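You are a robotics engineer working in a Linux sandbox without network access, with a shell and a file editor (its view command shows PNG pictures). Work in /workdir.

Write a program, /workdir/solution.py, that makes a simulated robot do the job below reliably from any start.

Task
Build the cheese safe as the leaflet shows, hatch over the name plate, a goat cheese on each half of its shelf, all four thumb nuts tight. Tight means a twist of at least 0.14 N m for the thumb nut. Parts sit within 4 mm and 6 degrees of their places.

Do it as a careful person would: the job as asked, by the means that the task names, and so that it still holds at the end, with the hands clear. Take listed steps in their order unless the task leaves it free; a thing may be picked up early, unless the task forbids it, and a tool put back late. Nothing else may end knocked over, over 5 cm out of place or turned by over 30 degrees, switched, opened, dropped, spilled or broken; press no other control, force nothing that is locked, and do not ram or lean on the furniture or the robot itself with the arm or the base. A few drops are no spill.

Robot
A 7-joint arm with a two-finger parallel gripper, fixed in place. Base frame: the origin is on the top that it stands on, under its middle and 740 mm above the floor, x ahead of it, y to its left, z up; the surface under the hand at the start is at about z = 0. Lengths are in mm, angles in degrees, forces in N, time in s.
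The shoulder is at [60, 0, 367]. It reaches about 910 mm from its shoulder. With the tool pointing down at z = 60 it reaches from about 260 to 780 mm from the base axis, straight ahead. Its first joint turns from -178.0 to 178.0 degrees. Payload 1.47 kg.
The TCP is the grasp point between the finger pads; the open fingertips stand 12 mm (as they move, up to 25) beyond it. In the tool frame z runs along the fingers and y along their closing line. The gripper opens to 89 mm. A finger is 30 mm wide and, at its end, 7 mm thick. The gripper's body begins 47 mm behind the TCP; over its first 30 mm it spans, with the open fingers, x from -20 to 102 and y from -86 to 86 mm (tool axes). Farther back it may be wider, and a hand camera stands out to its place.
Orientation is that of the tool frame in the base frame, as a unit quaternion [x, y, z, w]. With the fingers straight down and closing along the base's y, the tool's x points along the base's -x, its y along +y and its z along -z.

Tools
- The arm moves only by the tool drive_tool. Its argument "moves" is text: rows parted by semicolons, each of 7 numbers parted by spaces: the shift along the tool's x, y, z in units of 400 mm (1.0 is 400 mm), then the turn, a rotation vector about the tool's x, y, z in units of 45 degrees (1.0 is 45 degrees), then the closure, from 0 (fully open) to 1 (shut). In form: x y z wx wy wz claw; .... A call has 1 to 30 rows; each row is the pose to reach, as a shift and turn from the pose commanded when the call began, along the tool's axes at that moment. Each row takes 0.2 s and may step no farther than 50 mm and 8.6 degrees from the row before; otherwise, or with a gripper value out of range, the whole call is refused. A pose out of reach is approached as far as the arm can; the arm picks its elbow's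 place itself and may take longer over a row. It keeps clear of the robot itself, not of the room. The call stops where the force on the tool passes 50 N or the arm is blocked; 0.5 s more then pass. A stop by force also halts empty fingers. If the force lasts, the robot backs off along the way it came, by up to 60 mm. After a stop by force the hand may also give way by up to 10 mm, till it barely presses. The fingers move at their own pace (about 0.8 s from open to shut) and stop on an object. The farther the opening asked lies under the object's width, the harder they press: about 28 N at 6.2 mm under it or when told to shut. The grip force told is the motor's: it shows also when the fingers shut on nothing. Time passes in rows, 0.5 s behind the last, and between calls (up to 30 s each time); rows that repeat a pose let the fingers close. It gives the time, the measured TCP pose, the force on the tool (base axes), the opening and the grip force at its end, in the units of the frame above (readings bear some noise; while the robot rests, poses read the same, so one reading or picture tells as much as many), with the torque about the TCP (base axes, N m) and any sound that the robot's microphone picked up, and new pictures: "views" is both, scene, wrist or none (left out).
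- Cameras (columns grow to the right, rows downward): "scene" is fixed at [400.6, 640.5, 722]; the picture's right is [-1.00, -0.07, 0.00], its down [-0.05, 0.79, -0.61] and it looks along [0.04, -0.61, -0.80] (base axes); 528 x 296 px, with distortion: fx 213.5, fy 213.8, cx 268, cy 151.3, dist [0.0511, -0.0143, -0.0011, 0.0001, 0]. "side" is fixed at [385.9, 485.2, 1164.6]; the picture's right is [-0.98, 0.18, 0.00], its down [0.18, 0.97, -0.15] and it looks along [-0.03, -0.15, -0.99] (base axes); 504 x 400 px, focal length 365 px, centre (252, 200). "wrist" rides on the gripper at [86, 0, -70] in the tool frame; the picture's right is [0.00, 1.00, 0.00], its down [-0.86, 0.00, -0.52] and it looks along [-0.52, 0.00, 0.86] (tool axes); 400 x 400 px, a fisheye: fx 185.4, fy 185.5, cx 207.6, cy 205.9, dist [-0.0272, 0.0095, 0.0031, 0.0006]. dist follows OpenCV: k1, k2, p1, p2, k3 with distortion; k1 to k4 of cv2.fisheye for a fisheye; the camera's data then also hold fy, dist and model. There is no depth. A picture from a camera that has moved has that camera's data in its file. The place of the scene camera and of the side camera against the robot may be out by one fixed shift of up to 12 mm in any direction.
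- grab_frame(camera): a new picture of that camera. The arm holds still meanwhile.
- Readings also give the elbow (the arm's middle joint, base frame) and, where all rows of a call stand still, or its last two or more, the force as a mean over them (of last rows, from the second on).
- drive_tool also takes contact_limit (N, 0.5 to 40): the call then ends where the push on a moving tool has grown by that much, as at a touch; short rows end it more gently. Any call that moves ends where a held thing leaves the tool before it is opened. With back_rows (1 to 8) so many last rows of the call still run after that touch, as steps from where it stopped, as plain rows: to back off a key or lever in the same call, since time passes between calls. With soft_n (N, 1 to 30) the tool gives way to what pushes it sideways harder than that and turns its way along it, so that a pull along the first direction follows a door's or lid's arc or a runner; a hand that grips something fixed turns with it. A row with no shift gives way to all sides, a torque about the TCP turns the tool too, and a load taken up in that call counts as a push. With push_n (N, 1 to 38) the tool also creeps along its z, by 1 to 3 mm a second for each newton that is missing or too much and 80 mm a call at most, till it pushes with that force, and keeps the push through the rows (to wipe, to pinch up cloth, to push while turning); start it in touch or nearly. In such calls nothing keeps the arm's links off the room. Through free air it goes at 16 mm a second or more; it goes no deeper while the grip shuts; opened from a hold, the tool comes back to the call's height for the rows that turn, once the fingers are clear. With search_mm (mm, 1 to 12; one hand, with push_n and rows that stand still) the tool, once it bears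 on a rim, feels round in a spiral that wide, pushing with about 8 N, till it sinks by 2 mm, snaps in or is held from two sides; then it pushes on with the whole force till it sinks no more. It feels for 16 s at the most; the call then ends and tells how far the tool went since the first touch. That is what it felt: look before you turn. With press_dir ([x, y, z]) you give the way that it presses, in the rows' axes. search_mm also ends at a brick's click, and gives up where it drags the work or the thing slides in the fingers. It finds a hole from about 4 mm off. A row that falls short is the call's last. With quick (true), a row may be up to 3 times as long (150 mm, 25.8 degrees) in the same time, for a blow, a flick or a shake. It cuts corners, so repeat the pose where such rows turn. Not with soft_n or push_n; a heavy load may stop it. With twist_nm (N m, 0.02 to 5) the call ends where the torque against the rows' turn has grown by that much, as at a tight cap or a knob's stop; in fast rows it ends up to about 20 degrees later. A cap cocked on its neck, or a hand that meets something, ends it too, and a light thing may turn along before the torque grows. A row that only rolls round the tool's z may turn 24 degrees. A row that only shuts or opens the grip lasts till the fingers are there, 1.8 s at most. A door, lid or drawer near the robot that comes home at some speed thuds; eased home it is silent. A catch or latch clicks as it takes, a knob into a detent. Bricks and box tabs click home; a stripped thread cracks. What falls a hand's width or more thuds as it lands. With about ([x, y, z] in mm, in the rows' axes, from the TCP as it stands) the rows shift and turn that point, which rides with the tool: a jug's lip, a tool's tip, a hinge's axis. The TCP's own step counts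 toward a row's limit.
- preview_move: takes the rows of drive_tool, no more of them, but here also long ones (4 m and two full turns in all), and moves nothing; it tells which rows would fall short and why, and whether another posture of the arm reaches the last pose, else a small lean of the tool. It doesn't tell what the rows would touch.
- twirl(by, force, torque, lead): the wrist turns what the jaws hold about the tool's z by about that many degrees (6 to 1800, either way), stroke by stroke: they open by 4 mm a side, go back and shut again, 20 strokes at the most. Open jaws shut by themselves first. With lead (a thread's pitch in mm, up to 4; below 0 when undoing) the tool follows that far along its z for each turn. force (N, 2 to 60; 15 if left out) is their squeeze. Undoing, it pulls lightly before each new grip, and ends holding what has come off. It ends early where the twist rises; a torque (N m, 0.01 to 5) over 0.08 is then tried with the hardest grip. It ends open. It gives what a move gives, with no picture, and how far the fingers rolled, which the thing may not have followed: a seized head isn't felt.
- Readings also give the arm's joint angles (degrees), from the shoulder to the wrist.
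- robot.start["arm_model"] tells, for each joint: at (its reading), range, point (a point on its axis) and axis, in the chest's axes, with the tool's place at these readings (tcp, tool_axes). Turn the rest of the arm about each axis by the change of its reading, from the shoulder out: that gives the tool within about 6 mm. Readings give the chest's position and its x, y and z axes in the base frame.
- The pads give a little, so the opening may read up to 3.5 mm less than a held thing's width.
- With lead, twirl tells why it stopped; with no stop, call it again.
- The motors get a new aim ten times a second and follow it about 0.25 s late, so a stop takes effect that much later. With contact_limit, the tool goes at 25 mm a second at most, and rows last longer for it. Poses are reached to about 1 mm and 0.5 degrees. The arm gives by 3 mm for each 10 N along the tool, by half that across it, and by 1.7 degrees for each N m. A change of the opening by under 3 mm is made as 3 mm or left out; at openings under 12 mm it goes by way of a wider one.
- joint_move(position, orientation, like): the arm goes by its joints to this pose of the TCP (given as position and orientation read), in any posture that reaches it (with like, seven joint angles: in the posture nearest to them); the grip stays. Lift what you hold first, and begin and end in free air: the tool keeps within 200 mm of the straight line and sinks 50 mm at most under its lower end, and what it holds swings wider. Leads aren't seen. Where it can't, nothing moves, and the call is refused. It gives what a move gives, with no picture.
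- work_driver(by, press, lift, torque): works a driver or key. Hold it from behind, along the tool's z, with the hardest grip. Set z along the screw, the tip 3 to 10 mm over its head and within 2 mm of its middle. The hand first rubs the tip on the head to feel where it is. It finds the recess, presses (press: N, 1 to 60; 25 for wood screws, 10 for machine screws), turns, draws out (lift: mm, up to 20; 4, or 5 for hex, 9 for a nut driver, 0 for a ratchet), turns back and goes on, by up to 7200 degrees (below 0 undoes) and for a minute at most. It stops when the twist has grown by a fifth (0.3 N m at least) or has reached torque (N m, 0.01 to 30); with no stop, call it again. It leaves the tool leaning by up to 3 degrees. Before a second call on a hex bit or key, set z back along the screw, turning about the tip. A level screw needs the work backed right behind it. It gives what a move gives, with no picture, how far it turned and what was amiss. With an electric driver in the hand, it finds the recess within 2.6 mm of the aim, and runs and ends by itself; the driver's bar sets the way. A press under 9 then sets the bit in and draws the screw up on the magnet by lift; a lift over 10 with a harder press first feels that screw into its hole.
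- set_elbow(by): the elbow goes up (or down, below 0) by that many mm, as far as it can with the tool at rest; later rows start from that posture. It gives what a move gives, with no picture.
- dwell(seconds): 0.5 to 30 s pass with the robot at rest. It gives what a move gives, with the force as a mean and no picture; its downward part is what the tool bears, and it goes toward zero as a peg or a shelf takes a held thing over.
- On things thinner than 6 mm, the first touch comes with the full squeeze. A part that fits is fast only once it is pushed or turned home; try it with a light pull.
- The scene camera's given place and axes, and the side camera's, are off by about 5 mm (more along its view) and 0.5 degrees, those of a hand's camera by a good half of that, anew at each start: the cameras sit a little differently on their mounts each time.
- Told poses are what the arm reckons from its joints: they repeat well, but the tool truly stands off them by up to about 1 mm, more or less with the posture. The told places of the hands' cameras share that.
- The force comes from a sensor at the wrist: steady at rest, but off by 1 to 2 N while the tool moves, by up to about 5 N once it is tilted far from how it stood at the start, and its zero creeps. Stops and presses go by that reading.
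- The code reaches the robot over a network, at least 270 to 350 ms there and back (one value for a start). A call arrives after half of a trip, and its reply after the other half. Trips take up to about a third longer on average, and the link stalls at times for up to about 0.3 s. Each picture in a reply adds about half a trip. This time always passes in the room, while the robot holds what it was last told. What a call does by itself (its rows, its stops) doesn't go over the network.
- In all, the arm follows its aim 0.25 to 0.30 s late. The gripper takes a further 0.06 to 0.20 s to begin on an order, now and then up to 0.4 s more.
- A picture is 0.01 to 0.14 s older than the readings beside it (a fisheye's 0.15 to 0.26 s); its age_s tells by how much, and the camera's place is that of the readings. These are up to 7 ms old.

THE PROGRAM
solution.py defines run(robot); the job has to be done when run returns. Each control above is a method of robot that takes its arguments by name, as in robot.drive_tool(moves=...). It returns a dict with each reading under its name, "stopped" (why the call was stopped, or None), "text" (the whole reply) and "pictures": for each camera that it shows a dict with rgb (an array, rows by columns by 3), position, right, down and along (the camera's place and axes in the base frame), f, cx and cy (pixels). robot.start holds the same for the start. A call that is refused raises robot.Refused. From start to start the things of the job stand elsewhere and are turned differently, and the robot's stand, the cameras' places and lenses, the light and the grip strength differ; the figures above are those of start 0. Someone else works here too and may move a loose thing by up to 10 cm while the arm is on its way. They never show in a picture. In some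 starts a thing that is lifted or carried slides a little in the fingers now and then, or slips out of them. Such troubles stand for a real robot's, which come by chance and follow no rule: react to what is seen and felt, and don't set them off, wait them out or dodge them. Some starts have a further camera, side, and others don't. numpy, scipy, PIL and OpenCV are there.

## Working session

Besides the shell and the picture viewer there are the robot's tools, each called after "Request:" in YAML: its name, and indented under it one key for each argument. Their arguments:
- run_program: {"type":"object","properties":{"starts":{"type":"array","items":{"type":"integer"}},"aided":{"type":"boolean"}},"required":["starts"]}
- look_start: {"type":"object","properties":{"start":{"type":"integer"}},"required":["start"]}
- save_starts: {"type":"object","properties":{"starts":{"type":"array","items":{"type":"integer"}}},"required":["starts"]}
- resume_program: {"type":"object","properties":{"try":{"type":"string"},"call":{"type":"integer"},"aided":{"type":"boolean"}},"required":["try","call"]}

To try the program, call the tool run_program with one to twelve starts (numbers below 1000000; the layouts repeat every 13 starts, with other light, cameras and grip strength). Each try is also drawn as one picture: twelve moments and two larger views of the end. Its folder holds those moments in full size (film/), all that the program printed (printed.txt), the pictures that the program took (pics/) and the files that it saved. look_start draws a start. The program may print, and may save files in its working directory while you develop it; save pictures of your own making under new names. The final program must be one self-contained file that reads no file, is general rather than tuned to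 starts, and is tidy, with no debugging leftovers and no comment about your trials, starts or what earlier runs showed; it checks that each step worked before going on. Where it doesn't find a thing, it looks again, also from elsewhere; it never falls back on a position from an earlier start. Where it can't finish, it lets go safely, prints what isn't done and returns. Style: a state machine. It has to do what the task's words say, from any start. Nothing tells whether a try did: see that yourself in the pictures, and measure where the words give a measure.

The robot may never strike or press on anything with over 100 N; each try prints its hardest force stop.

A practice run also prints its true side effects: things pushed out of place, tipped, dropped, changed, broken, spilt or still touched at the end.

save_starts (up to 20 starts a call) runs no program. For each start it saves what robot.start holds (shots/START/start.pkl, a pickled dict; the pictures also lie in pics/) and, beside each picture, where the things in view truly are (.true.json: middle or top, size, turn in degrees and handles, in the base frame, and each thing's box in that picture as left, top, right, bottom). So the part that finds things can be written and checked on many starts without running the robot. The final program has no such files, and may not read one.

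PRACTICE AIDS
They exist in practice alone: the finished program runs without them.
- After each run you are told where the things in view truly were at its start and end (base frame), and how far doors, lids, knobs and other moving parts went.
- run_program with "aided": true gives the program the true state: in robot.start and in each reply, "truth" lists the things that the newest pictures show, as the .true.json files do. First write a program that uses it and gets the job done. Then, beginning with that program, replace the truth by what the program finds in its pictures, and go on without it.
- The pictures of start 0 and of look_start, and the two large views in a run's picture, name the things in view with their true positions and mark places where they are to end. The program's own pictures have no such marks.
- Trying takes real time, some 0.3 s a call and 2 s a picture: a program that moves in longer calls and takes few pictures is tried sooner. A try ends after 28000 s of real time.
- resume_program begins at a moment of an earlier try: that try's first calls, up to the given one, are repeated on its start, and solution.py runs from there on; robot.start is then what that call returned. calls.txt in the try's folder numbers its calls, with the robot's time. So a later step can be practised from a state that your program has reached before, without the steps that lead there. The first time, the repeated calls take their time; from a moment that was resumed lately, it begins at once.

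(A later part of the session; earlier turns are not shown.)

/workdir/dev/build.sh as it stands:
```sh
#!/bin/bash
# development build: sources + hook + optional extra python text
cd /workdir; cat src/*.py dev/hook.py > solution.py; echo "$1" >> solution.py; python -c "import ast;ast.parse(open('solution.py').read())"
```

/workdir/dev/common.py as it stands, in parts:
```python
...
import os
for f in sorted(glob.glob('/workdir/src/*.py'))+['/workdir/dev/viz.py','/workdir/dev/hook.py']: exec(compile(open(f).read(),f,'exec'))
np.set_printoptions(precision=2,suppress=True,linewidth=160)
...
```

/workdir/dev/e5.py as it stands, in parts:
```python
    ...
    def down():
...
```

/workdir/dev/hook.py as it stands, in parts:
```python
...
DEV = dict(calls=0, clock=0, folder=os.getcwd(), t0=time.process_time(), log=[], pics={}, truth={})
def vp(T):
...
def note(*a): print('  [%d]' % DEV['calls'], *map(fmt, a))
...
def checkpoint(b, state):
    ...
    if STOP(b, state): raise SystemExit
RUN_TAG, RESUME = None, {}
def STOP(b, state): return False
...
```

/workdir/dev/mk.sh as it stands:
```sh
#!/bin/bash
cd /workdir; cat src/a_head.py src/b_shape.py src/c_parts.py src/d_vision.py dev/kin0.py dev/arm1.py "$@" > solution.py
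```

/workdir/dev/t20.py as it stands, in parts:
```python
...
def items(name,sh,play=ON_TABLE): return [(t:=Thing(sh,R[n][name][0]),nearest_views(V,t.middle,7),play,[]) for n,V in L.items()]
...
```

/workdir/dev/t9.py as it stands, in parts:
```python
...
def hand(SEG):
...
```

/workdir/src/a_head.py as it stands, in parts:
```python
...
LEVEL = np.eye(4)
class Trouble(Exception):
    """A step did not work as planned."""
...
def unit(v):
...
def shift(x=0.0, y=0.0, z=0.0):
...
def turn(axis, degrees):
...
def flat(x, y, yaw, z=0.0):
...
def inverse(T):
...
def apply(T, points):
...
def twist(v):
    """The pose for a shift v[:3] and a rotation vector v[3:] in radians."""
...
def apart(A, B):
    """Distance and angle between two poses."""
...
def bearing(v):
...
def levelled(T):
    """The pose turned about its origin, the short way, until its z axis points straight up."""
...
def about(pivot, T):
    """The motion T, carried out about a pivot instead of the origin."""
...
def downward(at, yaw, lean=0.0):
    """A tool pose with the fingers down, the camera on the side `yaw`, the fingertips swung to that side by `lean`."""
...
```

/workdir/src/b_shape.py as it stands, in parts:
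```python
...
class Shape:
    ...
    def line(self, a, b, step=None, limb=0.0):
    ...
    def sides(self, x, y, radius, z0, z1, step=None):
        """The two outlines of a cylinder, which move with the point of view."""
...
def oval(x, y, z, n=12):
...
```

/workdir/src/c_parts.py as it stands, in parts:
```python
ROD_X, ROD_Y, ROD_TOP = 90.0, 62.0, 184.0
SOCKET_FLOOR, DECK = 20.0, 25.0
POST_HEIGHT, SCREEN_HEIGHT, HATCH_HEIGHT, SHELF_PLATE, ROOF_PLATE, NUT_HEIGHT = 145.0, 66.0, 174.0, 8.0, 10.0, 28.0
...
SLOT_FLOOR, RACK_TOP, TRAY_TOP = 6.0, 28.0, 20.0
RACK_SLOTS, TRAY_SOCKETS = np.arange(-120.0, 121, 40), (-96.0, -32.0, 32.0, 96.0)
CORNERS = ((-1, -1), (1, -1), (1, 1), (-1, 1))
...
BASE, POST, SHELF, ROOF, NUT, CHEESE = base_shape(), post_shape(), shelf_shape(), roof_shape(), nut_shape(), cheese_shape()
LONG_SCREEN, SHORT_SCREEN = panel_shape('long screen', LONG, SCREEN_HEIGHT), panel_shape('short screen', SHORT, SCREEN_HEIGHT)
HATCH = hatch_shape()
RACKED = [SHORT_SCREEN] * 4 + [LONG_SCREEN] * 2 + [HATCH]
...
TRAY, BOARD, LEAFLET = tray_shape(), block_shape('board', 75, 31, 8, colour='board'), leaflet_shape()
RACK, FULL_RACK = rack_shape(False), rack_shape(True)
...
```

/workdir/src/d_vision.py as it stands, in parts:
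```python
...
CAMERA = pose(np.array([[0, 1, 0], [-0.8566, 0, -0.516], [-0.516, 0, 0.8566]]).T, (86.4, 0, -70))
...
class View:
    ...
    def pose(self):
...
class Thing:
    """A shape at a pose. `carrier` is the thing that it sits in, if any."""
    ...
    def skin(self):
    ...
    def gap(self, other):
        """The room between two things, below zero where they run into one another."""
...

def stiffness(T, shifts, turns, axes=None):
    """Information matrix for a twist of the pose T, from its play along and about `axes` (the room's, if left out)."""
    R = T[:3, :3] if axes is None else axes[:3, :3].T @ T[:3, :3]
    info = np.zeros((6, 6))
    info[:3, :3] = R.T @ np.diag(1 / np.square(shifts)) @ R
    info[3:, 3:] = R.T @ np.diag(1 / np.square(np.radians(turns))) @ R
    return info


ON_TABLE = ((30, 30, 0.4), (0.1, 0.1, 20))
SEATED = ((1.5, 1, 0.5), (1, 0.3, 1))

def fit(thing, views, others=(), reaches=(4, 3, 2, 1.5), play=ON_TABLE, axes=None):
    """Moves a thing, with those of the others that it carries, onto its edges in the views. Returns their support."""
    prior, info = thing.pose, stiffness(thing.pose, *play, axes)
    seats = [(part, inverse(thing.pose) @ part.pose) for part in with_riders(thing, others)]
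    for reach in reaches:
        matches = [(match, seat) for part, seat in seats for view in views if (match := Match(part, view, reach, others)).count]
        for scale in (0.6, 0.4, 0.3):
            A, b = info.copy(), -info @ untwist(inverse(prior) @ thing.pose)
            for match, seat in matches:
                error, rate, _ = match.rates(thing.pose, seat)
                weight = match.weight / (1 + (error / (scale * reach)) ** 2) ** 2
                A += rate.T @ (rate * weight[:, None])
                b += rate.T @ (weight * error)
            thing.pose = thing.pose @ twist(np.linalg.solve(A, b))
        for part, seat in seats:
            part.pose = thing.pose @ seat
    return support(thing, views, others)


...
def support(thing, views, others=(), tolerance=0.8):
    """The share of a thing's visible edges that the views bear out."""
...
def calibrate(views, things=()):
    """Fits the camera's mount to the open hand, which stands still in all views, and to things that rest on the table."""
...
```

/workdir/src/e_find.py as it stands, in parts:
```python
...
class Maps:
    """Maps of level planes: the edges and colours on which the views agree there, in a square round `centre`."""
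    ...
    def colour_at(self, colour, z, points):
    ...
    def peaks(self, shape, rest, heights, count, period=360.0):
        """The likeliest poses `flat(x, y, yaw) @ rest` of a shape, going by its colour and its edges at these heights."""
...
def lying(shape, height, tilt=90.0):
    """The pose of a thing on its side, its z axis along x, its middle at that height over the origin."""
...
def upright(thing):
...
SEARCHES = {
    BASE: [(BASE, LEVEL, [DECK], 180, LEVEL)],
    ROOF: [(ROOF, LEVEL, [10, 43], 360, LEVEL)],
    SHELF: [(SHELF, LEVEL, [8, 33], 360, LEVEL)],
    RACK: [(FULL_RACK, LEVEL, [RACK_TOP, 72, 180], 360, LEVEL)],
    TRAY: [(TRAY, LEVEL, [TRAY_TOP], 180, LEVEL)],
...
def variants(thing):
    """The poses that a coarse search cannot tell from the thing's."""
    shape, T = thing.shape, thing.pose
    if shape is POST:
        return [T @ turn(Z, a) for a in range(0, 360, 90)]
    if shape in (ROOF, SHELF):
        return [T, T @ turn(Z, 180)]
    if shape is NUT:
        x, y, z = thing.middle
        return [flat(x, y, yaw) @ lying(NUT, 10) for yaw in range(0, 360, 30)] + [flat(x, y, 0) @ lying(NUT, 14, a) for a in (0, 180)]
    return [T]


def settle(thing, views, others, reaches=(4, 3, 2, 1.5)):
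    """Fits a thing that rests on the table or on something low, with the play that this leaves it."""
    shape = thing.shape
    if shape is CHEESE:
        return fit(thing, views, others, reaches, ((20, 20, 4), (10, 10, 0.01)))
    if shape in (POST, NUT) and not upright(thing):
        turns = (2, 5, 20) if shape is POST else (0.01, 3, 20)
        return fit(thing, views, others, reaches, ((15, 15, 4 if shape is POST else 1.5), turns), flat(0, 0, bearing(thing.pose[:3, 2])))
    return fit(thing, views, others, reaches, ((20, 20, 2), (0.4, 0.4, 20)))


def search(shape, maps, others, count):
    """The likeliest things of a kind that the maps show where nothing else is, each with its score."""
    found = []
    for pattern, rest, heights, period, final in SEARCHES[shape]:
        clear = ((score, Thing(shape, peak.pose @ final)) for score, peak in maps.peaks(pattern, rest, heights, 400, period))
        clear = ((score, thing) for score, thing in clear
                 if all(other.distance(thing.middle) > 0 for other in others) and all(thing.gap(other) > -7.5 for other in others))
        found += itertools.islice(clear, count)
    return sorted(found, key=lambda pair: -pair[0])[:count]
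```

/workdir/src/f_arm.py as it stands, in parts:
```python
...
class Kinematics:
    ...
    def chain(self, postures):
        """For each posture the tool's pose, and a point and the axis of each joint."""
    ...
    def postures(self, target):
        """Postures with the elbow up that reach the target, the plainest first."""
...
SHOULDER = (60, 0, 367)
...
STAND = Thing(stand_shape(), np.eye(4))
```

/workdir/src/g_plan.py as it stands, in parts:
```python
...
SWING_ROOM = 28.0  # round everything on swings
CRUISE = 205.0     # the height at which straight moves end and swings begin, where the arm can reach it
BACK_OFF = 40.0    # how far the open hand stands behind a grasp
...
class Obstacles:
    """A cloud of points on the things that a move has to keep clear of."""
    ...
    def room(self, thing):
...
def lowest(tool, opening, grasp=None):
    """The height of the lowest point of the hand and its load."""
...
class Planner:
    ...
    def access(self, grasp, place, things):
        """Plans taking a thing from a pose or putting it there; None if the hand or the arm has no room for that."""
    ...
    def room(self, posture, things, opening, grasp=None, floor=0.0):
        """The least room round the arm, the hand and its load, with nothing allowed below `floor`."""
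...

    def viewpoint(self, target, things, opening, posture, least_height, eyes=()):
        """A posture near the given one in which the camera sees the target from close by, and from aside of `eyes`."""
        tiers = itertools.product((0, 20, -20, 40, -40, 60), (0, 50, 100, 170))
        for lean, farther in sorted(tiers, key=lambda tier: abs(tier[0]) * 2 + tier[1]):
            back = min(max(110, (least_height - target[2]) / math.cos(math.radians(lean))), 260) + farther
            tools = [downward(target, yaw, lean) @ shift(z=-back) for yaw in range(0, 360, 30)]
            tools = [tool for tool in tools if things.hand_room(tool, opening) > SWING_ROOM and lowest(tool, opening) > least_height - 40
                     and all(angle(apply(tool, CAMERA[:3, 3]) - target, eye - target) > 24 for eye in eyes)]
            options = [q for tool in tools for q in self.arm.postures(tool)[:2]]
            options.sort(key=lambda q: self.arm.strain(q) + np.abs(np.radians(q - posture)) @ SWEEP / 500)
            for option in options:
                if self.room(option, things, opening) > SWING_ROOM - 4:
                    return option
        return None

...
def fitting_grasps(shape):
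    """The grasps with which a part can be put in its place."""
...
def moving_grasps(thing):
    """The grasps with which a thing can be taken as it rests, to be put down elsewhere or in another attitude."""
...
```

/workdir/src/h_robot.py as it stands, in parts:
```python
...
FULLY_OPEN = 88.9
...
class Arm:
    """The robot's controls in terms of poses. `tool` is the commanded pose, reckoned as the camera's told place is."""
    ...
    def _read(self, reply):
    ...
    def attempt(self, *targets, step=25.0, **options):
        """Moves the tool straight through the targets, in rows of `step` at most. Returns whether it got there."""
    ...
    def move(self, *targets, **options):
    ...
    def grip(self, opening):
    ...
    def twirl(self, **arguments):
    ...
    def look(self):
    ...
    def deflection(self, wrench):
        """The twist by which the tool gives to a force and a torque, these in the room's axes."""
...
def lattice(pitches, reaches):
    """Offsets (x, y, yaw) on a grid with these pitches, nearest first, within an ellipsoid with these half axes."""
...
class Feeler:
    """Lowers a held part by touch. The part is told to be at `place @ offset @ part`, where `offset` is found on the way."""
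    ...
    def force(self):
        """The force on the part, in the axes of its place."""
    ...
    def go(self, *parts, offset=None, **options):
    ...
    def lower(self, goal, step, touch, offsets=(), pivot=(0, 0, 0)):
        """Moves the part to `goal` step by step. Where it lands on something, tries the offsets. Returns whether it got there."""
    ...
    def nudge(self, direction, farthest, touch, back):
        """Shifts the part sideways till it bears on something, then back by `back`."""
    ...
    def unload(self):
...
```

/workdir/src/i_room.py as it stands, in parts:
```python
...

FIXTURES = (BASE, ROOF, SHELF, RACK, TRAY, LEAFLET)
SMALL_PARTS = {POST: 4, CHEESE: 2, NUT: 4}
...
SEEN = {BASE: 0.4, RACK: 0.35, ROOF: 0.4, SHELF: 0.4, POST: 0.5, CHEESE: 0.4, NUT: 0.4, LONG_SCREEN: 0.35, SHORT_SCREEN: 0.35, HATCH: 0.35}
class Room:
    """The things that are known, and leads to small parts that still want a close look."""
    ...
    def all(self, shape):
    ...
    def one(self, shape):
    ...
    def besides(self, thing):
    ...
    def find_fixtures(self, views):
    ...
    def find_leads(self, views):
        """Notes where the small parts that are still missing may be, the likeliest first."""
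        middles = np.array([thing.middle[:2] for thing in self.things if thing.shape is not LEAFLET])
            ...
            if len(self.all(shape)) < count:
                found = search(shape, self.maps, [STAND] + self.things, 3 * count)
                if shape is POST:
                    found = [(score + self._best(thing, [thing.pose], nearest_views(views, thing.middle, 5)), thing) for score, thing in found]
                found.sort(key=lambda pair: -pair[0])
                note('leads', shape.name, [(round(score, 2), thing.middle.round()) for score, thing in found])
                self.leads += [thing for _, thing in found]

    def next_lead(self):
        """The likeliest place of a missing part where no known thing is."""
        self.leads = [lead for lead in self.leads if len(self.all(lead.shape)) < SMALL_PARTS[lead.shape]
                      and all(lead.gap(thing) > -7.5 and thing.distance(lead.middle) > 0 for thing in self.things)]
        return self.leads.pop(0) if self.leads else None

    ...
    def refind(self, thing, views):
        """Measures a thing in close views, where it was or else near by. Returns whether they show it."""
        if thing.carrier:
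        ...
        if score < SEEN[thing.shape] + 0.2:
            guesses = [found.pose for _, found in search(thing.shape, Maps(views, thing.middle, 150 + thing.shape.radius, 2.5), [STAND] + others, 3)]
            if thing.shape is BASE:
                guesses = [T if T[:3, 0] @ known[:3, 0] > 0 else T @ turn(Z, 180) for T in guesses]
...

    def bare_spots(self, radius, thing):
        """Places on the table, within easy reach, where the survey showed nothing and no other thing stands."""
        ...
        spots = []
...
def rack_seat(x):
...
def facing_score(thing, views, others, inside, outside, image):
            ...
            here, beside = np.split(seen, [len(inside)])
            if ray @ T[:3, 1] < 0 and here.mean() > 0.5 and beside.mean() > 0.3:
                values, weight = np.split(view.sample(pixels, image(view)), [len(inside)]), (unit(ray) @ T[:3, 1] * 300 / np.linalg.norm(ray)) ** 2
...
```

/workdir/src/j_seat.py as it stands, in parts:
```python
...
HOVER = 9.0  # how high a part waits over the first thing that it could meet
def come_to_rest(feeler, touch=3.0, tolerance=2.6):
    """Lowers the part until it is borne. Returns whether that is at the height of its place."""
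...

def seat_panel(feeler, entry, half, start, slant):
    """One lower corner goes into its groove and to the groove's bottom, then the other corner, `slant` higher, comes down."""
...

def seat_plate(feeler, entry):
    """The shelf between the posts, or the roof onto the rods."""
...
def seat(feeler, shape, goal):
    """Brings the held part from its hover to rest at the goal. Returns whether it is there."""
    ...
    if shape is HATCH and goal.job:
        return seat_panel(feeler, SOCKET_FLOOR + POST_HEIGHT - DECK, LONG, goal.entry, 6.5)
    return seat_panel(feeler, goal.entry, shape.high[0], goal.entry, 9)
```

View /workdir/v/a.png

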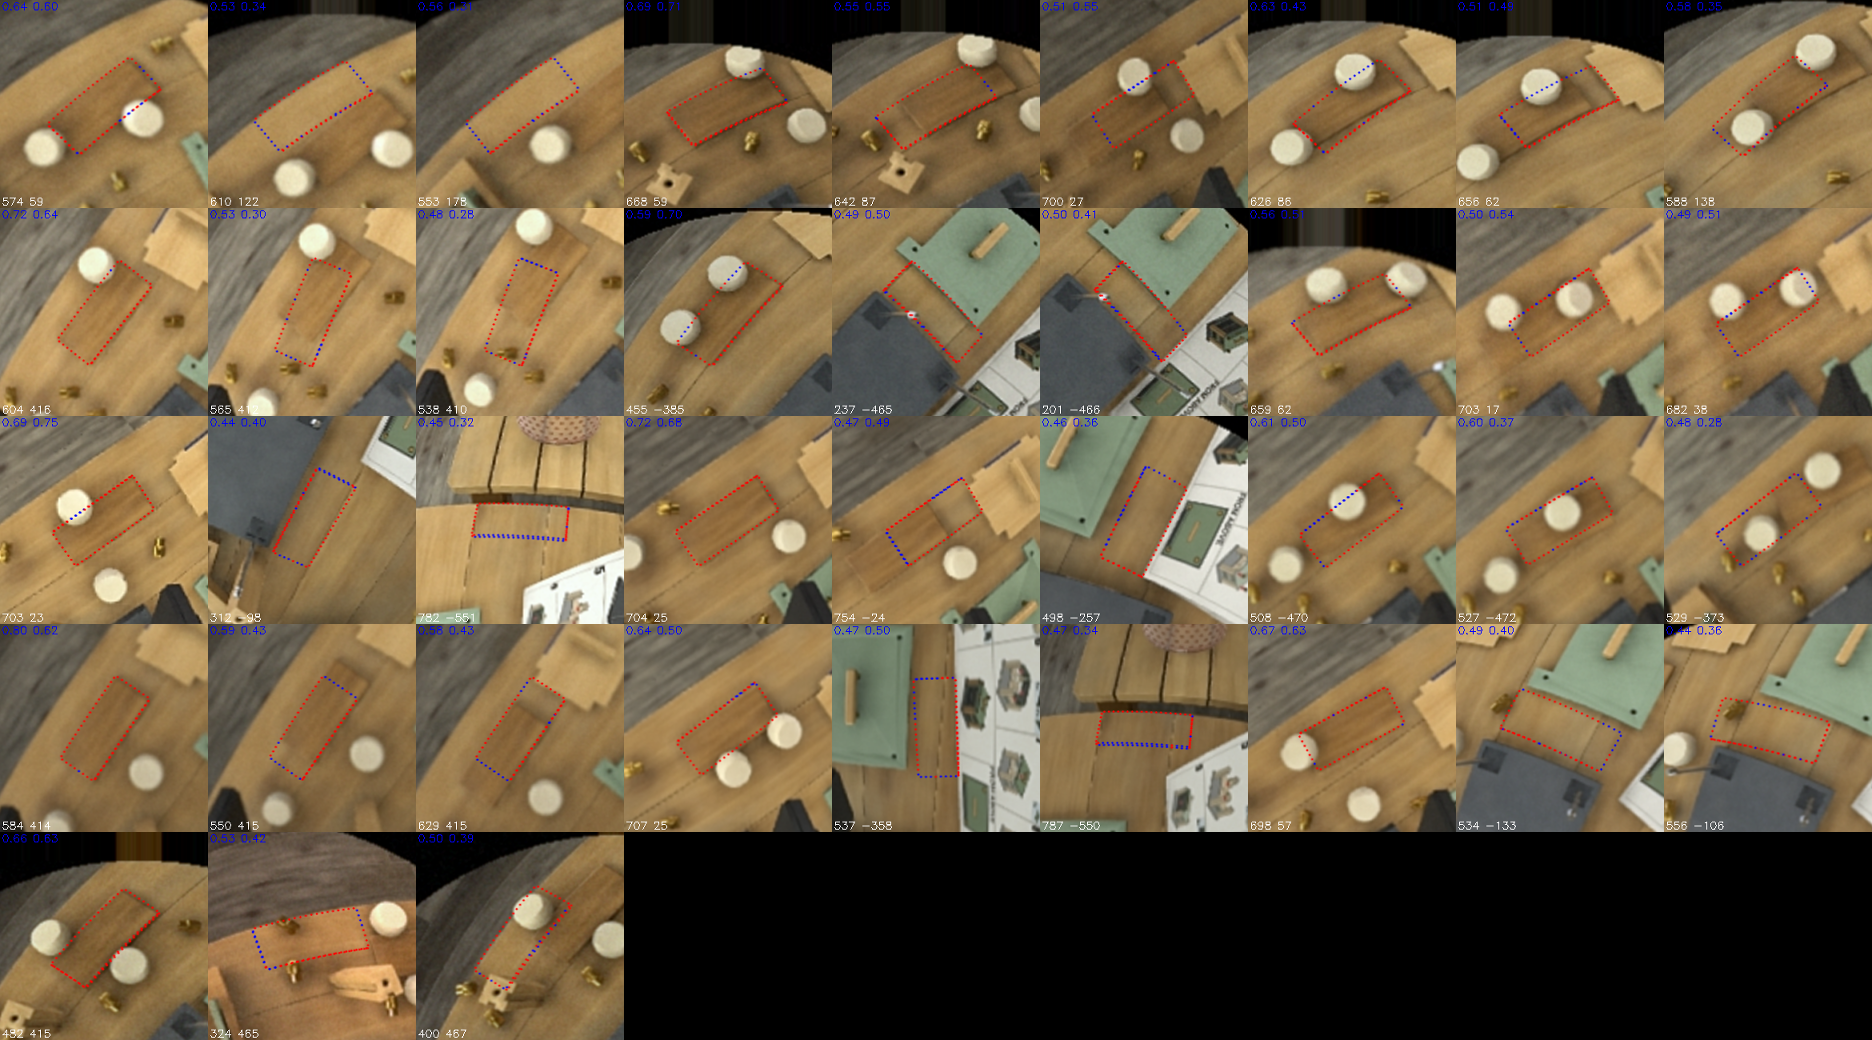

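```bash
cd /workdir; cat > dev/ed.py <<'E'
import sys
def sub(f,a,b,n=1):
    p='/workdir/src/'+f+'.py';s=open(p).read()
    assert s.count(a)>=1,(f,a[:60])
    assert n!=1 or s.count(a)==1,(f,'ambiguous',a[:60])
    open(p,'w').write(s.replace(a,b))
def between(f,a,b,new):
    """replace from the start of a up to (not including) b"""
    p='/workdir/src/'+f+'.py';s=open(p).read()
    assert s.count(a)==1,(f,s.count(a),a[:60]);i=s.index(a);j=s.index(b,i+len(a)) if b else len(s)
    open(p,'w').write(s[:i]+new+s[j:])
E
python - <<'E'
exec(open('/workdir/dev/ed.py').read())
between('d_vision','def stiffness(','ON_TABLE =','''def stiffness(T, shifts, turns, frame=None):
    """Information matrix for a twist of the pose T, from its play along and about the axes of `frame` (level ones, if left out)."""
    seen = inverse(pose(None, T[:3, 3]) if frame is None else frame) @ T
    R = seen[:3, :3]
    change = np.block([[R, np.cross(seen[:3, 3], R.T).T], [0 * R, R]]) / np.r_[shifts, np.radians(turns)][:, None]
    return change.T @ change


''')
sub('d_vision','play=ON_TABLE, axes=None','play=ON_TABLE, frame=None')
sub('d_vision','stiffness(thing.pose, *play, axes)','stiffness(thing.pose, *play, frame)')
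sub('e_find','flat(0, 0, bearing(thing.pose[:3, 2])))','\n                   pose(turn(Z, bearing(thing.pose[:3, 2]))[:3, :3], thing.middle))')
sub('e_find','1.5), turns), \n','1.5), turns),\n')
between('e_find','def search(',None,'''def rested(thing, others):
    """The thing, raised if it is over the cheese board."""
    over = any(other.shape is BOARD and other.distance(thing.middle * (1, 1, 0)) < 0.1 for other in others)
    return Thing(thing.shape, shift(z=BOARD.high[2] - thing.skin[:, 2].min()) @ thing.pose) if over else thing


def collide(thing, other):
    return other.distance(thing.middle) < 0 or thing.gap(other) < -7.5


def search(shape, maps, others, count):
    """The likeliest things of a kind that the maps show where nothing else is, each with its score."""
    found = []
    for pattern, rest, heights, period, final in SEARCHES[shape]:
        guesses = ((score, rested(Thing(shape, peak.pose @ final), others)) for score, peak in maps.peaks(pattern, rest, heights, 400, period))
        found += itertools.islice((guess for guess in guesses if not any(collide(guess[1], other) for other in others)), count)
    return sorted(found, key=lambda pair: -pair[0])[:count]


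''')
sub('e_find',"""        return [flat(x, y, yaw) @ lying(NUT, 10) for yaw in range(0, 360, 30)] + [flat(x, y, 0) @ lying(NUT, 14, a) for a in (0, 180)]""",
"""        ground = flat(x, y, 0, z - (14 if upright(thing) else 10))
        return [ground @ turn(Z, yaw) @ lying(NUT, 10) for yaw in range(0, 360, 30)] + [ground @ lying(NUT, 14, a) for a in (0, 180)]""")
sub('i_room','FIXTURES = (BASE, ROOF, SHELF, RACK, TRAY, LEAFLET)','FIXTURES = (BASE, ROOF, SHELF, RACK, TRAY, LEAFLET, BOARD)')
sub('i_room',"""                found = search(shape, self.maps, [STAND] + self.things, 3 * count)
""","""                found = search(shape, self.maps, [STAND] + self.things, 5 * count)
                if shape is not POST:
                    found = [(score * (0.2 + self.maps.colour_at('wood', 0, thing.middle + oval(40, 40, 0)).mean()), thing) for score, thing in found]
""")
sub('i_room',"""                found.sort(key=lambda pair: -pair[0])
""","""                found = sorted(found, key=lambda pair: -pair[0])[:count + 4]
""")
sub('i_room',"""                if shape is POST:
                    found = [(score + self._best""","""                else:
                    found = [(score + self._best""")
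sub('i_room',"all(lead.gap(thing) > -7.5 and thing.distance(lead.middle) > 0 for thing in self.things)]","not any(collide(lead, thing) for thing in self.things)]")
sub('i_room',"""            guesses = [found.pose for _, found in search(thing.shape, Maps(views, thing.middle, 150 + thing.shape.radius, 2.5), [STAND] + others, 3)]
""","""            taken = [STAND] + others + [lead for lead in self.leads if not collide(lead, Thing(thing.shape, known))]
            guesses = [found.pose for _, found in search(thing.shape, Maps(views, thing.middle, 150 + thing.shape.radius, 2.5), taken, 3)]
""")
sub('i_room',"if ray @ T[:3, 1] < 0 and here","if unit(ray) @ T[:3, 1] < -0.3 and here")
between('j_seat','def seat_panel(','def seat_plate','''def seat_panel(feeler, entry, half, start, slant, inward):
    """The lower corner on the camera's side goes into its groove, `inward` of its place, and on to the groove's bottom.
    Then the other corner, which was `slant` higher, comes down."""
    lead = np.sign(apply(inverse(feeler.held), CAMERA[:3, 3])[0])
    corner, sway = (lead * half, 0, 0), math.degrees(0.7 / (2 * half))
    slanted = about(corner, turn(Y, lead * math.degrees(slant / (2 * half))))
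    feeler.go(shift(z=start + 5) @ slanted, offset=shift(-lead * inward))
    if not feeler.lower(shift(z=entry - 4) @ slanted, 1, 0.9, lattice((1.8, 0.7, 1), (3.7, 2.9, 0))):
        return False
    feeler.nudge(lead * X, 8, 0.9, 0.2)
    return (feeler.lower(shift(z=entry - 4), 1, 0.9, lattice((0.6, 1, sway), (1.3, 0, 5.2 * sway)), corner)
            and feeler.lower(shift(z=entry - 10), 1.5, 2, lattice((0.6, 1, sway), (1.3, 0, 3.2 * sway)), corner)
            and feeler.lower(shift(z=5), 5, 12) and come_to_rest(feeler, feeler.force[2] + 6, 5))


''')
sub('j_seat','goal.entry, 6.5)','goal.entry, 6.5, 0.8)')
sub('j_seat','goal.entry, 9)','goal.entry, 12, 2)')
E
cat > src/k_build.py <<'E'
# ---------------------------------------------------------------- the job

class Job:
    """A part's place on the base, and the height at which the part first meets what is built."""

    def __init__(self, name, shape, seat, meets):
        self.name, self.shape, self.seat, self.entry = name, shape, seat, meets - seat[2, 3]
        self.part = None


def leaflet_steps():
    shelf, top = DECK + SCREEN_HEIGHT, SOCKET_FLOOR + POST_HEIGHT
    upper, nuts = shelf + SHELF_PLATE, top + ROOF_PLATE
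    corners = list(zip(('front left', 'front right', 'back right', 'back left'), CORNERS, range(0, 360, 90)))

    def screens(tier, z):
        return [Job(f'{tier} back screen', LONG_SCREEN, flat(0, ROD_Y, 0, z), top),
                Job(f'{tier} left screen', SHORT_SCREEN, flat(-ROD_X, 0, 90, z), top),
                Job(f'{tier} right screen', SHORT_SCREEN, flat(ROD_X, 0, 90, z), top)]

    return [[Job(f'{name} post', POST, flat(a * ROD_X, b * ROD_Y, yaw, SOCKET_FLOOR), ROD_TOP) for name, (a, b), yaw in corners],
            screens('lower', DECK),
            [Job('shelf', SHELF, shift(z=shelf), top)],
            [Job(f'{name} cheese', CHEESE, shift(x, 0, upper), upper) for name, x in (('left', -45), ('right', 45))],
            screens('upper', upper),
            [Job('roof', ROOF, shift(z=top), ROD_TOP)],
            [Job(f'{name} nut', NUT, shift(a * ROD_X, b * ROD_Y, nuts), ROD_TOP) for name, (a, b), _ in corners],
            [Job('hatch', HATCH, shift(0, -ROD_Y, DECK), nuts + NUT_HEIGHT)]]


class Goal(namedtuple('Goal', 'job carrier seat rest entry')):
    """Where a thing is to go: `seat` is an upright frame on the carrier or the table, `rest` the thing's pose in it."""

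    @property
    def frame(self):
        return self.carrier.pose @ self.seat if self.carrier else self.seat

    @property
    def place(self):
        return self.frame @ self.rest


State = enum.Enum('State', 'SURVEY INSPECT ORIENT CHOOSE LOCATE GRASP CARRY INSERT TIGHTEN RELEASE CHECK RECOVER PARK SEEK REVIEW RETIRE DONE')
SURVEY_HEIGHT = 325.0
MOST_SURVEYS, MOST_SETBACKS, MOST_TROUBLES = 6, 9, 60
TIGHT = 0.2  # N m; the task asks for 0.14


class Builder:
    """The state machine. Each state is a method that returns the next state or raises Trouble."""

    def __init__(self, robot):
        self.arm, self.room, self.steps = Arm(robot), Room(), leaflet_steps()
        self.planner = Planner(self.arm.kinematics)
        self.thing = self.plan = self.held = None  # the thing at hand, the plan for it, and its pose in the tool's frame
        self.way = None  # the way out into free air, while the hand is down among things
        self.views, self.surveys, self.oriented = [], 0, False
        self.setbacks, self.troubles = Counter(), 0

    def run(self, state=State.SURVEY):
        while state is not State.DONE:
            checkpoint(self, state)
            try:
                state = getattr(self, state.name.lower())()
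            except Trouble as trouble:
                print(f'{state.name.lower()}: {trouble}')
                self.troubles += 1
                state = State.RECOVER if self.troubles < MOST_TROUBLES else State.RETIRE

    # ---- moving and looking

    @property
    def load(self):
        """The grasp as it truly is, if something is held."""
        return None if self.held is None else self.plan.pick.grasp._replace(tool=inverse(self.held))

    def obstacles(self, without=None):
        return Obstacles([thing for thing in self.room.things + self.room.leads if thing is not without])

    def travel(self, posture):
        self.withdraw()
        self.arm.swing(self.planner.swing(self.arm.posture, posture, self.obstacles(), self.arm.opening, self.load))

    def withdraw(self, **options):
        """Goes out into free air, from where the tool stands, alongside the planned way."""
        if self.way:
            points = np.array(self.way.tools)[:, :3, 3]
            nearest = np.linalg.norm(points - self.arm.tool[:3, 3], axis=1).argmin()
            self.arm.move(*(shift(*point - points[nearest]) @ self.arm.tool for point in points[nearest + 1:]), **options)
            self.way = None

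    def look_at(self, target, least_height, count=2, views=()):
        """The given views and more of a point, each from another side."""
        views = list(views)
        for _ in range(count):
            posture = self.planner.viewpoint(target, self.obstacles(), self.arm.opening, self.arm.posture, least_height,
                                             [view.eye for view in views], self.load)
            if posture is not None:
                self.travel(posture)
                views.append(self.arm.look())
        return views

    def measure_load(self, view):
        """Finds how the thing sits in the fingers, where it may have slid or swung. Returns it as it is in the view."""
        fits, pad = [], view.tool @ shift(z=14)
        for slide, swing in ((0, 0), (0, 4), (0, -4), (5, 0), (5, 6), (5, -6), (0, 10), (0, -10), (10, 0)):
            thing = Thing(self.thing.shape, pad @ shift(z=slide) @ turn(Y, swing) @ shift(z=-14) @ self.held)
            score = fit(thing, [view], self.room.things, (6, 4, 2.5, 1.5), ((1.5, 0.6, 2), (0.9, 3, 0.9)), pad)
            fits.append((score - 0.004 * sum(apart(view.tool @ self.held, thing.pose)), thing))
        score, thing = max(fits, key=lambda pair: pair[0])
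        note('in hand', round(score, 2), vp(inverse(pad) @ thing.pose @ self.plan.pick.grasp.tool @ shift(z=14)), self.arm.opening, [round(f[0], 2) for f in fits])
        self.held = inverse(view.tool) @ thing.pose
        return thing

    def holds(self):
        grasp = self.plan.pick.grasp
        return self.arm.squeeze > 0.5 if grasp.shape is CHEESE else abs(self.arm.opening - grasp.width - 0.5) < 3

    def check_grip(self):
        if not self.holds():
            raise Trouble(f'the fingers do not hold the {self.thing.shape.name}')

    # ---- planning

    @property
    def open_jobs(self):
        """What is left of the first step that is not finished."""
        return next((jobs for step in self.steps if (jobs := [job for job in step if not job.part])), [])

    def job_goals(self, thing):
        base = self.room.one(BASE)
        return [Goal(job, base, job.seat, mirror, job.entry) for job in self.open_jobs if job.shape is thing.shape
                for mirror in thing.shape.mirrors]

    def direct_plan(self, thing, things, patience=0.5):
        if upright(thing):
            return self.planner.carry(thing, fitting_grasps(thing.shape), self.job_goals(thing), things, patience)
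        return None

    def standing_places(self, thing):
        """Lists of goals, a list for each place, where a thing may be put down upright."""
        shape = thing.shape
        if shape in RACKED:
            rack = self.room.one(RACK)
            seats = [rack_seat(x) for x, panel in zip(RACK_SLOTS, RACKED) if panel.high[0] == shape.high[0]]
            return [[Goal(None, rack, seat, mirror, RACK_TOP - SLOT_FLOOR) for mirror in shape.mirrors] for seat in seats
                    if all(other.distance(apply(rack.pose @ seat, shape.middle)) > 0 for other in self.room.things)]
        rests = [turn(Z, yaw) @ mirror for yaw in range(0, 360, 30) for mirror in (shape.mirrors if shape is POST else [LEVEL])]
        return [[Goal(None, None, shift(*spot), rest, 0) for rest in rests] for spot in self.room.bare_spots(shape.high[1], thing)[:12]]

    def lying_places(self, thing):
        """Lists of goals where a post or a nut may be laid down."""
        shape = thing.shape
        rests = [lying(shape, shape.high[0]) @ turn(Z, roll) for roll in range(0, 360, 90 if shape is POST else 30)]
        return [[Goal(None, None, flat(*spot[:2], yaw), rest, 0) for yaw in range(0, 360, 45) for rest in rests]
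                for spot in (self.room.bare_spots(shape.radius, thing)[:6] if shape in (POST, NUT) else ())]

    def make_plan(self, thing, detours=True):
        """A plan that puts the thing in its place, or else one that brings it nearer to such a plan."""
        things = self.obstacles(thing)
        plan = self.direct_plan(thing, things)
        if plan or not detours:
            return plan
        grasps = [grasp for grasp in moving_grasps(thing) if self.planner.access(grasp, thing.pose, things)]
        for goals in self.standing_places(thing) if grasps else ():
            plan = self.planner.carry(thing, grasps, goals, things, 1.0, lambda goal: self.direct_plan(standing(thing.shape, goal.place), things, 99))
            if plan:
                return plan
        for goals in self.lying_places(thing) if grasps else ():
            plan = self.planner.carry(thing, grasps, goals, things, 2.0)
            if plan:
                return plan
        return None

    def reroute(self, goals):
        """Plans anew to take the load, as it is held now, to the first of the goals that it can go to."""
        things = self.obstacles()
        for goal in goals:
            put = self.planner.access(self.load, goal.place, things)
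            if put:
                self.plan = self.plan._replace(put=put, goal=goal)
                return True
        return False

    # ---- states

    def survey(self):
        """Looks over the whole table from two arcs."""
        arm, self.thing, self.surveys = self.arm, None, self.surveys + 1
        if self.surveys > MOST_SURVEYS:
            return State.RETIRE
        arm.grip(FULLY_OPEN)
        if not self.room.things:
            arm.move(shift(z=max(0, SURVEY_HEIGHT - arm.tool[2, 3])) @ arm.tool)
        things, views, side = self.obstacles(), [], (-1) ** self.surveys
        for radius, headings in ((340, np.arange(120, -125, -20)), (560, np.arange(-120, 145, 15))):
            for heading in headings + 5 * (self.surveys - 1):
                tool = flat(*SHOULDER[:2], heading) @ downward((radius, 0, SURVEY_HEIGHT), 90 * side, 15)
                posture = next((q for q in arm.kinematics.postures(tool) if self.planner.room(q, things, FULLY_OPEN) > SWING_ROOM), None)
                if posture is not None:
                    self.travel(posture)
                    views.append(arm.look())
            side = -side
        if not self.room.things:
            calibrate(views)
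        self.room.find_fixtures(views)
        if not all(self.room.one(shape) for shape in (BASE, ROOF, SHELF, RACK)):
            return State.SURVEY
        if not self.oriented:
            calibrate(views, [thing for thing in self.room.things if thing.shape in (BASE, ROOF, SHELF, TRAY)])
            note('mount', vp(arm.mount))
        self.room.find_leads(views)
        self.views = views
        return State.INSPECT

    def inspect(self):
        """Takes a close look at one lead."""
        lead = self.room.next_lead()
        if not lead:
            if any(len(self.room.all(shape)) < count for shape, count in SMALL_PARTS.items()):
                return State.SURVEY
            return State.CHOOSE if self.oriented else State.ORIENT
        self.room.leads.append(lead)
        views = self.look_at(lead.middle, CRUISE if len(self.room.all(POST)) < 4 else 130)
        self.room.leads.pop()
        if views and self.room.refind(lead, views):
            self.room.things.append(lead)
        return State.INSPECT

    def orient(self):
        """Finds the side of the base with the name plate, and that of the hatch with the pull."""
        for shape, facing, aside in ((BASE, name_plate_score, (0, 150, 0)), (HATCH, pull_score, (0, 90, 110))):
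            thing, views = self.room.one(shape), self.views
            for side in (1, -1, 0):
                score = facing(thing, views, self.room.things)
                if abs(score) > 0.12:
                    break
                if not side:
                    print(f'the front of the {shape.name} cannot be told')
                    return State.SURVEY
                views = views + self.look_at(apply(thing.pose, np.multiply(aside, (1, side, 1))), CRUISE, 3)
            if score < 0:
                thing.pose = thing.pose @ turn(Z, 180)
        self.oriented = True
        return State.CHOOSE

    def choose(self):
        """Picks the next part of the step, first among those that can go straight to their place."""
        if not self.open_jobs:
            return State.REVIEW
        shapes, built = [job.shape for job in self.open_jobs], [job.part for step in self.steps for job in step]
        parts = [thing for thing in self.room.things if thing.shape in shapes and thing not in built and self.setbacks[thing] < MOST_SETBACKS]
        parts.sort(key=lambda thing: (self.setbacks[thing] // 3, np.linalg.norm(thing.middle - self.arm.tool[:3, 3])))
        for detours in (False, True):
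            for self.thing in parts:
                if self.make_plan(self.thing, detours):
                    return State.LOCATE
        print('no part of this step can be taken')
        return State.RETIRE

    def locate(self):
        """Measures the thing at hand from close by, and plans its move."""
        thing = self.thing
        self.views = self.look_at(thing.middle, 130)
        if not self.views or not self.room.refind(thing, self.views):
            return State.SEEK
        self.plan = self.make_plan(thing)
        if not self.plan:
            raise Trouble(f'the {thing.shape.name} cannot be taken as it lies')
        note('plan', thing.shape.name, self.plan.goal.job and self.plan.goal.job.name, 'cost %.1f' % self.plan.cost, vp(self.plan.pick.grasp.tool), self.plan.goal.place[:3, 3].round())
        return State.GRASP

    def grasp(self):
        """Goes down to the thing, takes a last look at it, grips it and lifts it."""
        arm, thing, pick = self.arm, self.thing, self.plan.pick
        grasp = pick.grasp
        arm.grip(grasp.opening)
        self.travel(pick.empty.posture)
        self.way = pick.empty
        arm.move(*pick.empty.tools[:2:-1])
        view = arm.look()
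        if thing.carrier:
            fit(thing, [view] + self.views, self.room.things, (3, 2, 1.5), SEATED, thing.pose)
        else:
            settle(thing, [view, view] + self.views, self.room.things, (3, 2, 1.5))
        score = support(thing, [view], self.room.things, 1.5)
        note('last look', round(score, 2), np.round(apart(thing.pose, pick.place), 1))
        if score < 0.8 * SEEN[thing.shape] or apart(thing.pose, pick.place)[0] > 8:
            raise Trouble(f'the {thing.shape.name} is not where it was')
        tool = thing.pose @ grasp.tool
        arm.move(tool @ shift(z=5 - BACK_OFF))
        if not arm.attempt(tool, step=4, contact_limit=5):
            raise Trouble(f'the fingers met something at the {thing.shape.name}')
        zero = arm.wrench
        checkpoint_look(self, 'open')
        for opening in (54, 50.5, 47) if thing.shape is CHEESE else (0,):
            arm.grip(opening)
            if arm.squeeze > 2:
                break
        note('grip', arm.opening, arm.squeeze, (arm.wrench - zero).round(2))
        checkpoint_look(self, 'shut')
        if thing.shape is NUT and abs(arm.opening - 16) < 1.5:
            thing.pose = thing.pose @ about(NUT.middle, turn(X, 180))
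            raise Trouble('the nut has its neck where its head was taken to be')
        self.check_grip()
        self.held, self.way = inverse(grasp.tool), pick.loaded
        self.room.things.remove(thing)
        arm.move(arm.tool @ twist(arm.deflection((arm.wrench - zero) * (1, 1, 0, 0, 0, 0))))
        self.withdraw(step=12)
        self.check_grip()
        return State.CARRY

    def carry(self):
        """Brings the thing to a hover over its goal, measuring both as it comes near."""
        arm, goal, put = self.arm, self.plan.goal, self.plan.put
        self.travel(put.loaded.posture)
        hover = goal.entry + HOVER
        for reaches in ((6, 4, 3, 2), (3, 2, 1.5), (2, 1.5)):
            self.check_grip()
            view = arm.look()
            load = self.measure_load(view)
            if goal.carrier:
                before = goal.carrier.pose
                score = fit(goal.carrier, [view], self.room.things + [load], reaches, ((2, 2, 0.7), (0.15, 0.15, 0.7)))
                note('carrier', round(score, 2), vp(inverse(before) @ goal.carrier.pose))
                if score < SEEN[goal.carrier.shape] and not self.room.refind(goal.carrier, self.look_at(goal.carrier.middle, CRUISE)):
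                    raise Trouble(f'the {goal.carrier.shape.name} is not where it was')
            tool = goal.place @ inverse(self.held)
            if np.any(np.greater(apart(tool, put.loaded.tools[0]), (8, 4))) or not np.array_equal(arm.tool, view.tool):
                self.withdraw()
                if not self.reroute([goal]):
                    raise Trouble(f'the {load.shape.name} cannot go to its place as it is held')
                self.setbacks[self.thing] += 0.5
                return State.CARRY if self.setbacks[self.thing] < MOST_SETBACKS else State.PARK
            target, self.way = shift(z=hover) @ tool, put.loaded
            off = apart(arm.tool, target)[0]
            rises = [(T - put.loaded.tools[0])[:3, 3] for T in put.loaded.tools[::-1]]
            arm.move(*[shift(*rise) @ tool for rise in rises if hover + 5 < rise[2] < arm.tool[2, 3] - tool[2, 3] + 5], target, step=15)
            if off < 2.5:
                break
        return State.INSERT

    def insert(self):
        arm, goal, thing = self.arm, self.plan.goal, self.thing
        feeler = Feeler(arm, self.held @ inverse(goal.rest), goal.frame)
        seated = seat(feeler, thing.shape, goal)
        note('seat', seated, 'height %.1f' % feeler.height, vp(feeler.offset), feeler.force.round(1))
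        if not seated:
            raise Trouble(f'the {thing.shape.name} does not go in')
        self.check_grip()
        if thing.shape is NUT and goal.job:
            return State.TIGHTEN
        feeler.unload()
        return State.RELEASE

    def tighten(self):
        for _ in range(3):
            reply = self.arm.robot.twirl(by=1800, force=20, torque=TIGHT, lead=1.0)
            self.arm._read(reply)
            self.arm.tool, self.arm.asked = self.arm.reading @ self.arm.bias, self.arm.opening
            note('twirl', self.arm.tool[:3, 3], [line for line in reply['text'].split('\n') if not line.startswith(('clock', 'position', 'orient', 'joint a', 'elbow', 'chest', 'truth'))])
            if self.arm.stopped:
                break
        return State.RELEASE

    def release(self):
        goal, thing, put = self.plan.goal, self.thing, self.plan.put
        self.held, self.way = None, put.empty
        thing.pose, thing.carrier = standing(thing.shape, goal.place).pose, goal.carrier
        self.room.things.append(thing)
        self.arm.grip(put.grasp.opening)
        self.withdraw()
        if goal.job:
            return State.CHECK
        self.setbacks[thing] += 1
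        return State.LOCATE if self.setbacks[thing] < MOST_SETBACKS else State.CHOOSE

    def check(self):
        """Looks whether the part has stayed in its place; if in doubt, from more sides."""
        thing, job, views = self.thing, self.plan.goal.job, [self.arm.look()]
        for more in (0, 2):
            views = self.look_at(thing.middle, CRUISE, more, views)
            if self.room.in_place(thing, views):
                job.part = thing
                return State.CHOOSE
        raise Trouble(f'the {job.name} is not in its place')

    def recover(self):
        """Backs the hand out. What it still holds is tried again or put down, what it has lost is looked for."""
        arm, thing = self.arm, self.thing
        self.setbacks[thing] += 1
        arm.move(arm.tool)
        if self.held is not None and self.holds():
            self.withdraw(step=8)
            return State.CARRY if self.setbacks[thing] % 3 >= 1 else State.PARK
        lost = self.held is not None
        if lost:
            self.drop()
        if self.way:
            arm.grip(max(arm.opening, self.plan.pick.grasp.opening))
            self.withdraw(step=8)
        return State.SEEK if lost else State.CHOOSE if thing and self.oriented else State.INSPECT

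    def drop(self):
        """Takes a lost load to be back where it came from, in its goal, or else on the table under the hand."""
        thing, plan, here = self.thing, self.plan, self.arm.tool @ self.held
        if np.linalg.norm((here - plan.pick.place)[:2, 3]) < 30:
            thing.pose = plan.pick.place
        elif np.linalg.norm((here - plan.goal.place)[:2, 3]) < 30:
            thing.pose, thing.carrier = standing(thing.shape, plan.goal.place).pose, plan.goal.carrier
        else:
            thing.pose, thing.carrier = shift(*(here - plan.pick.place)[:2, 3]) @ plan.pick.place, None
        self.room.things.append(thing)
        self.held = None

    def park(self):
        """Plans to put the load down, so that it can be taken anew."""
        thing = self.thing
        places = self.standing_places(thing) + self.lying_places(thing)
        if thing.shape in (ROOF, SHELF):
            places.append([Goal(None, None, levelled(self.plan.pick.place), LEVEL, 0)])
        if self.setbacks[thing] < 2 * MOST_SETBACKS and self.reroute(itertools.chain(*places)):
            return State.CARRY
        return State.RETIRE

    def seek(self):
        """Looks from higher up for a thing that is not where it was; failing that, over the whole table."""
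        thing = self.thing
        self.setbacks[thing] += 0.5
        views = self.look_at(thing.middle, CRUISE, 3)
        if views and self.room.refind(thing, views):
            return State.CHOOSE
        if views and thing.carrier and thing.shape not in RACKED:
            thing.carrier = None
            if self.room.refind(thing, views):
                return State.CHOOSE
        print(f'the {thing.shape.name} is lost from sight')
        self.room.things.remove(thing)
        return State.SURVEY

    def review(self):
        return State.RETIRE

    def retire(self):
        """Lets go, takes the hand away and says how things stand."""
        arm = self.arm
        try:
            if self.held is not None:
                arm.attempt(shift(z=-lowest(arm.tool, arm.opening, self.load)) @ arm.tool, step=4, contact_limit=3)
                arm.grip(self.plan.pick.grasp.opening)
                self.held, self.way = None, None
                arm.move(arm.tool @ shift(z=-BACK_OFF))
            self.withdraw()
            arm.attempt(shift(z=max(0, CRUISE + 60 - lowest(arm.tool, arm.opening))) @ arm.tool)
        except Trouble as trouble:
            print(f'retire: {trouble}')
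        undone = [job.name for step in self.steps for job in step if not job.part]
        print('not done: ' + ', '.join(undone) if undone else 'the cheese safe is built')
        return State.DONE


def standing(shape, T):
    """The thing at that pose, with a post's z axis taken upward."""
    return Thing(shape, T @ POST.mirrors[1] if shape is POST and T[2, 2] < -0.5 else T)


def run(robot):
    Builder(robot).run()
E
python - <<'E'
exec(open('/workdir/dev/ed.py').read())
sub('g_plan','least_height, eyes=()):','least_height, eyes=(), grasp=None):')
sub('g_plan','lowest(tool, opening) > least_height - 40','lowest(tool, opening, grasp) > least_height - 40')
sub('g_plan','if self.room(option, things, opening) > SWING_ROOM - 4','if self.room(option, things, opening, grasp) > SWING_ROOM - 4')
sub('i_room','''    def bare_spots(''','''    def in_place(self, thing, views):
        """Whether the views show a part where it has been put, measured against what carries it."""
        fit(thing.carrier, views, self.things, (3, 2, 1.5), ((2, 2, 0.7), (0.15, 0.15, 0.7)))
        seen, loose = Thing(thing.shape, thing.pose), thing.shape is CHEESE
        score = fit(seen, views, self.besides(thing), (4, 3, 2, 1.5), ((6, 6, 2), (1, 1, 0.01)) if loose else ((2, 2, 3), (1, 1, 2)))
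        distance, turning = apart(thing.pose, seen.pose)
        note('placed', thing.shape.name, round(score, 2), vp(inverse(thing.pose) @ seen.pose))
        if loose and score > SEEN[CHEESE]:
            thing.pose = seen.pose
        return score > SEEN[thing.shape] and distance < (10 if loose else 3) and turning < 4

    def bare_spots(''')
s=open('/workdir/dev/hook.py').read()
s=s.replace("RUN_TAG, RESUME = None, {}","""def checkpoint_look(b, tag):
    if not DEV.get('looks'): return
    tool, bias = b.arm.tool, b.arm.bias; v = b.arm.look(); b.arm.tool, b.arm.bias = tool, bias
    t = Thing(b.thing.shape, b.thing.pose); pad = v.tool @ shift(z=14)
    sc = fit(t, [v], b.room.besides(b.thing), (6, 4, 2.5, 1.5), ((1.5, 0.6, 2), (0.9, 3, 0.9)), pad)
    note('look', tag, round(sc, 2), vp(inverse(pad) @ t.pose @ inverse(b.thing.pose) @ pad), 'tool', vp(inverse(b.thing.pose @ b.plan.pick.grasp.tool) @ v.tool))
RUN_TAG, RESUME = None, {}""")
open('/workdir/dev/hook.py','w').write(s)
E
dev/build.sh "DEV['looks']=True"
```

```text
(no output)
```

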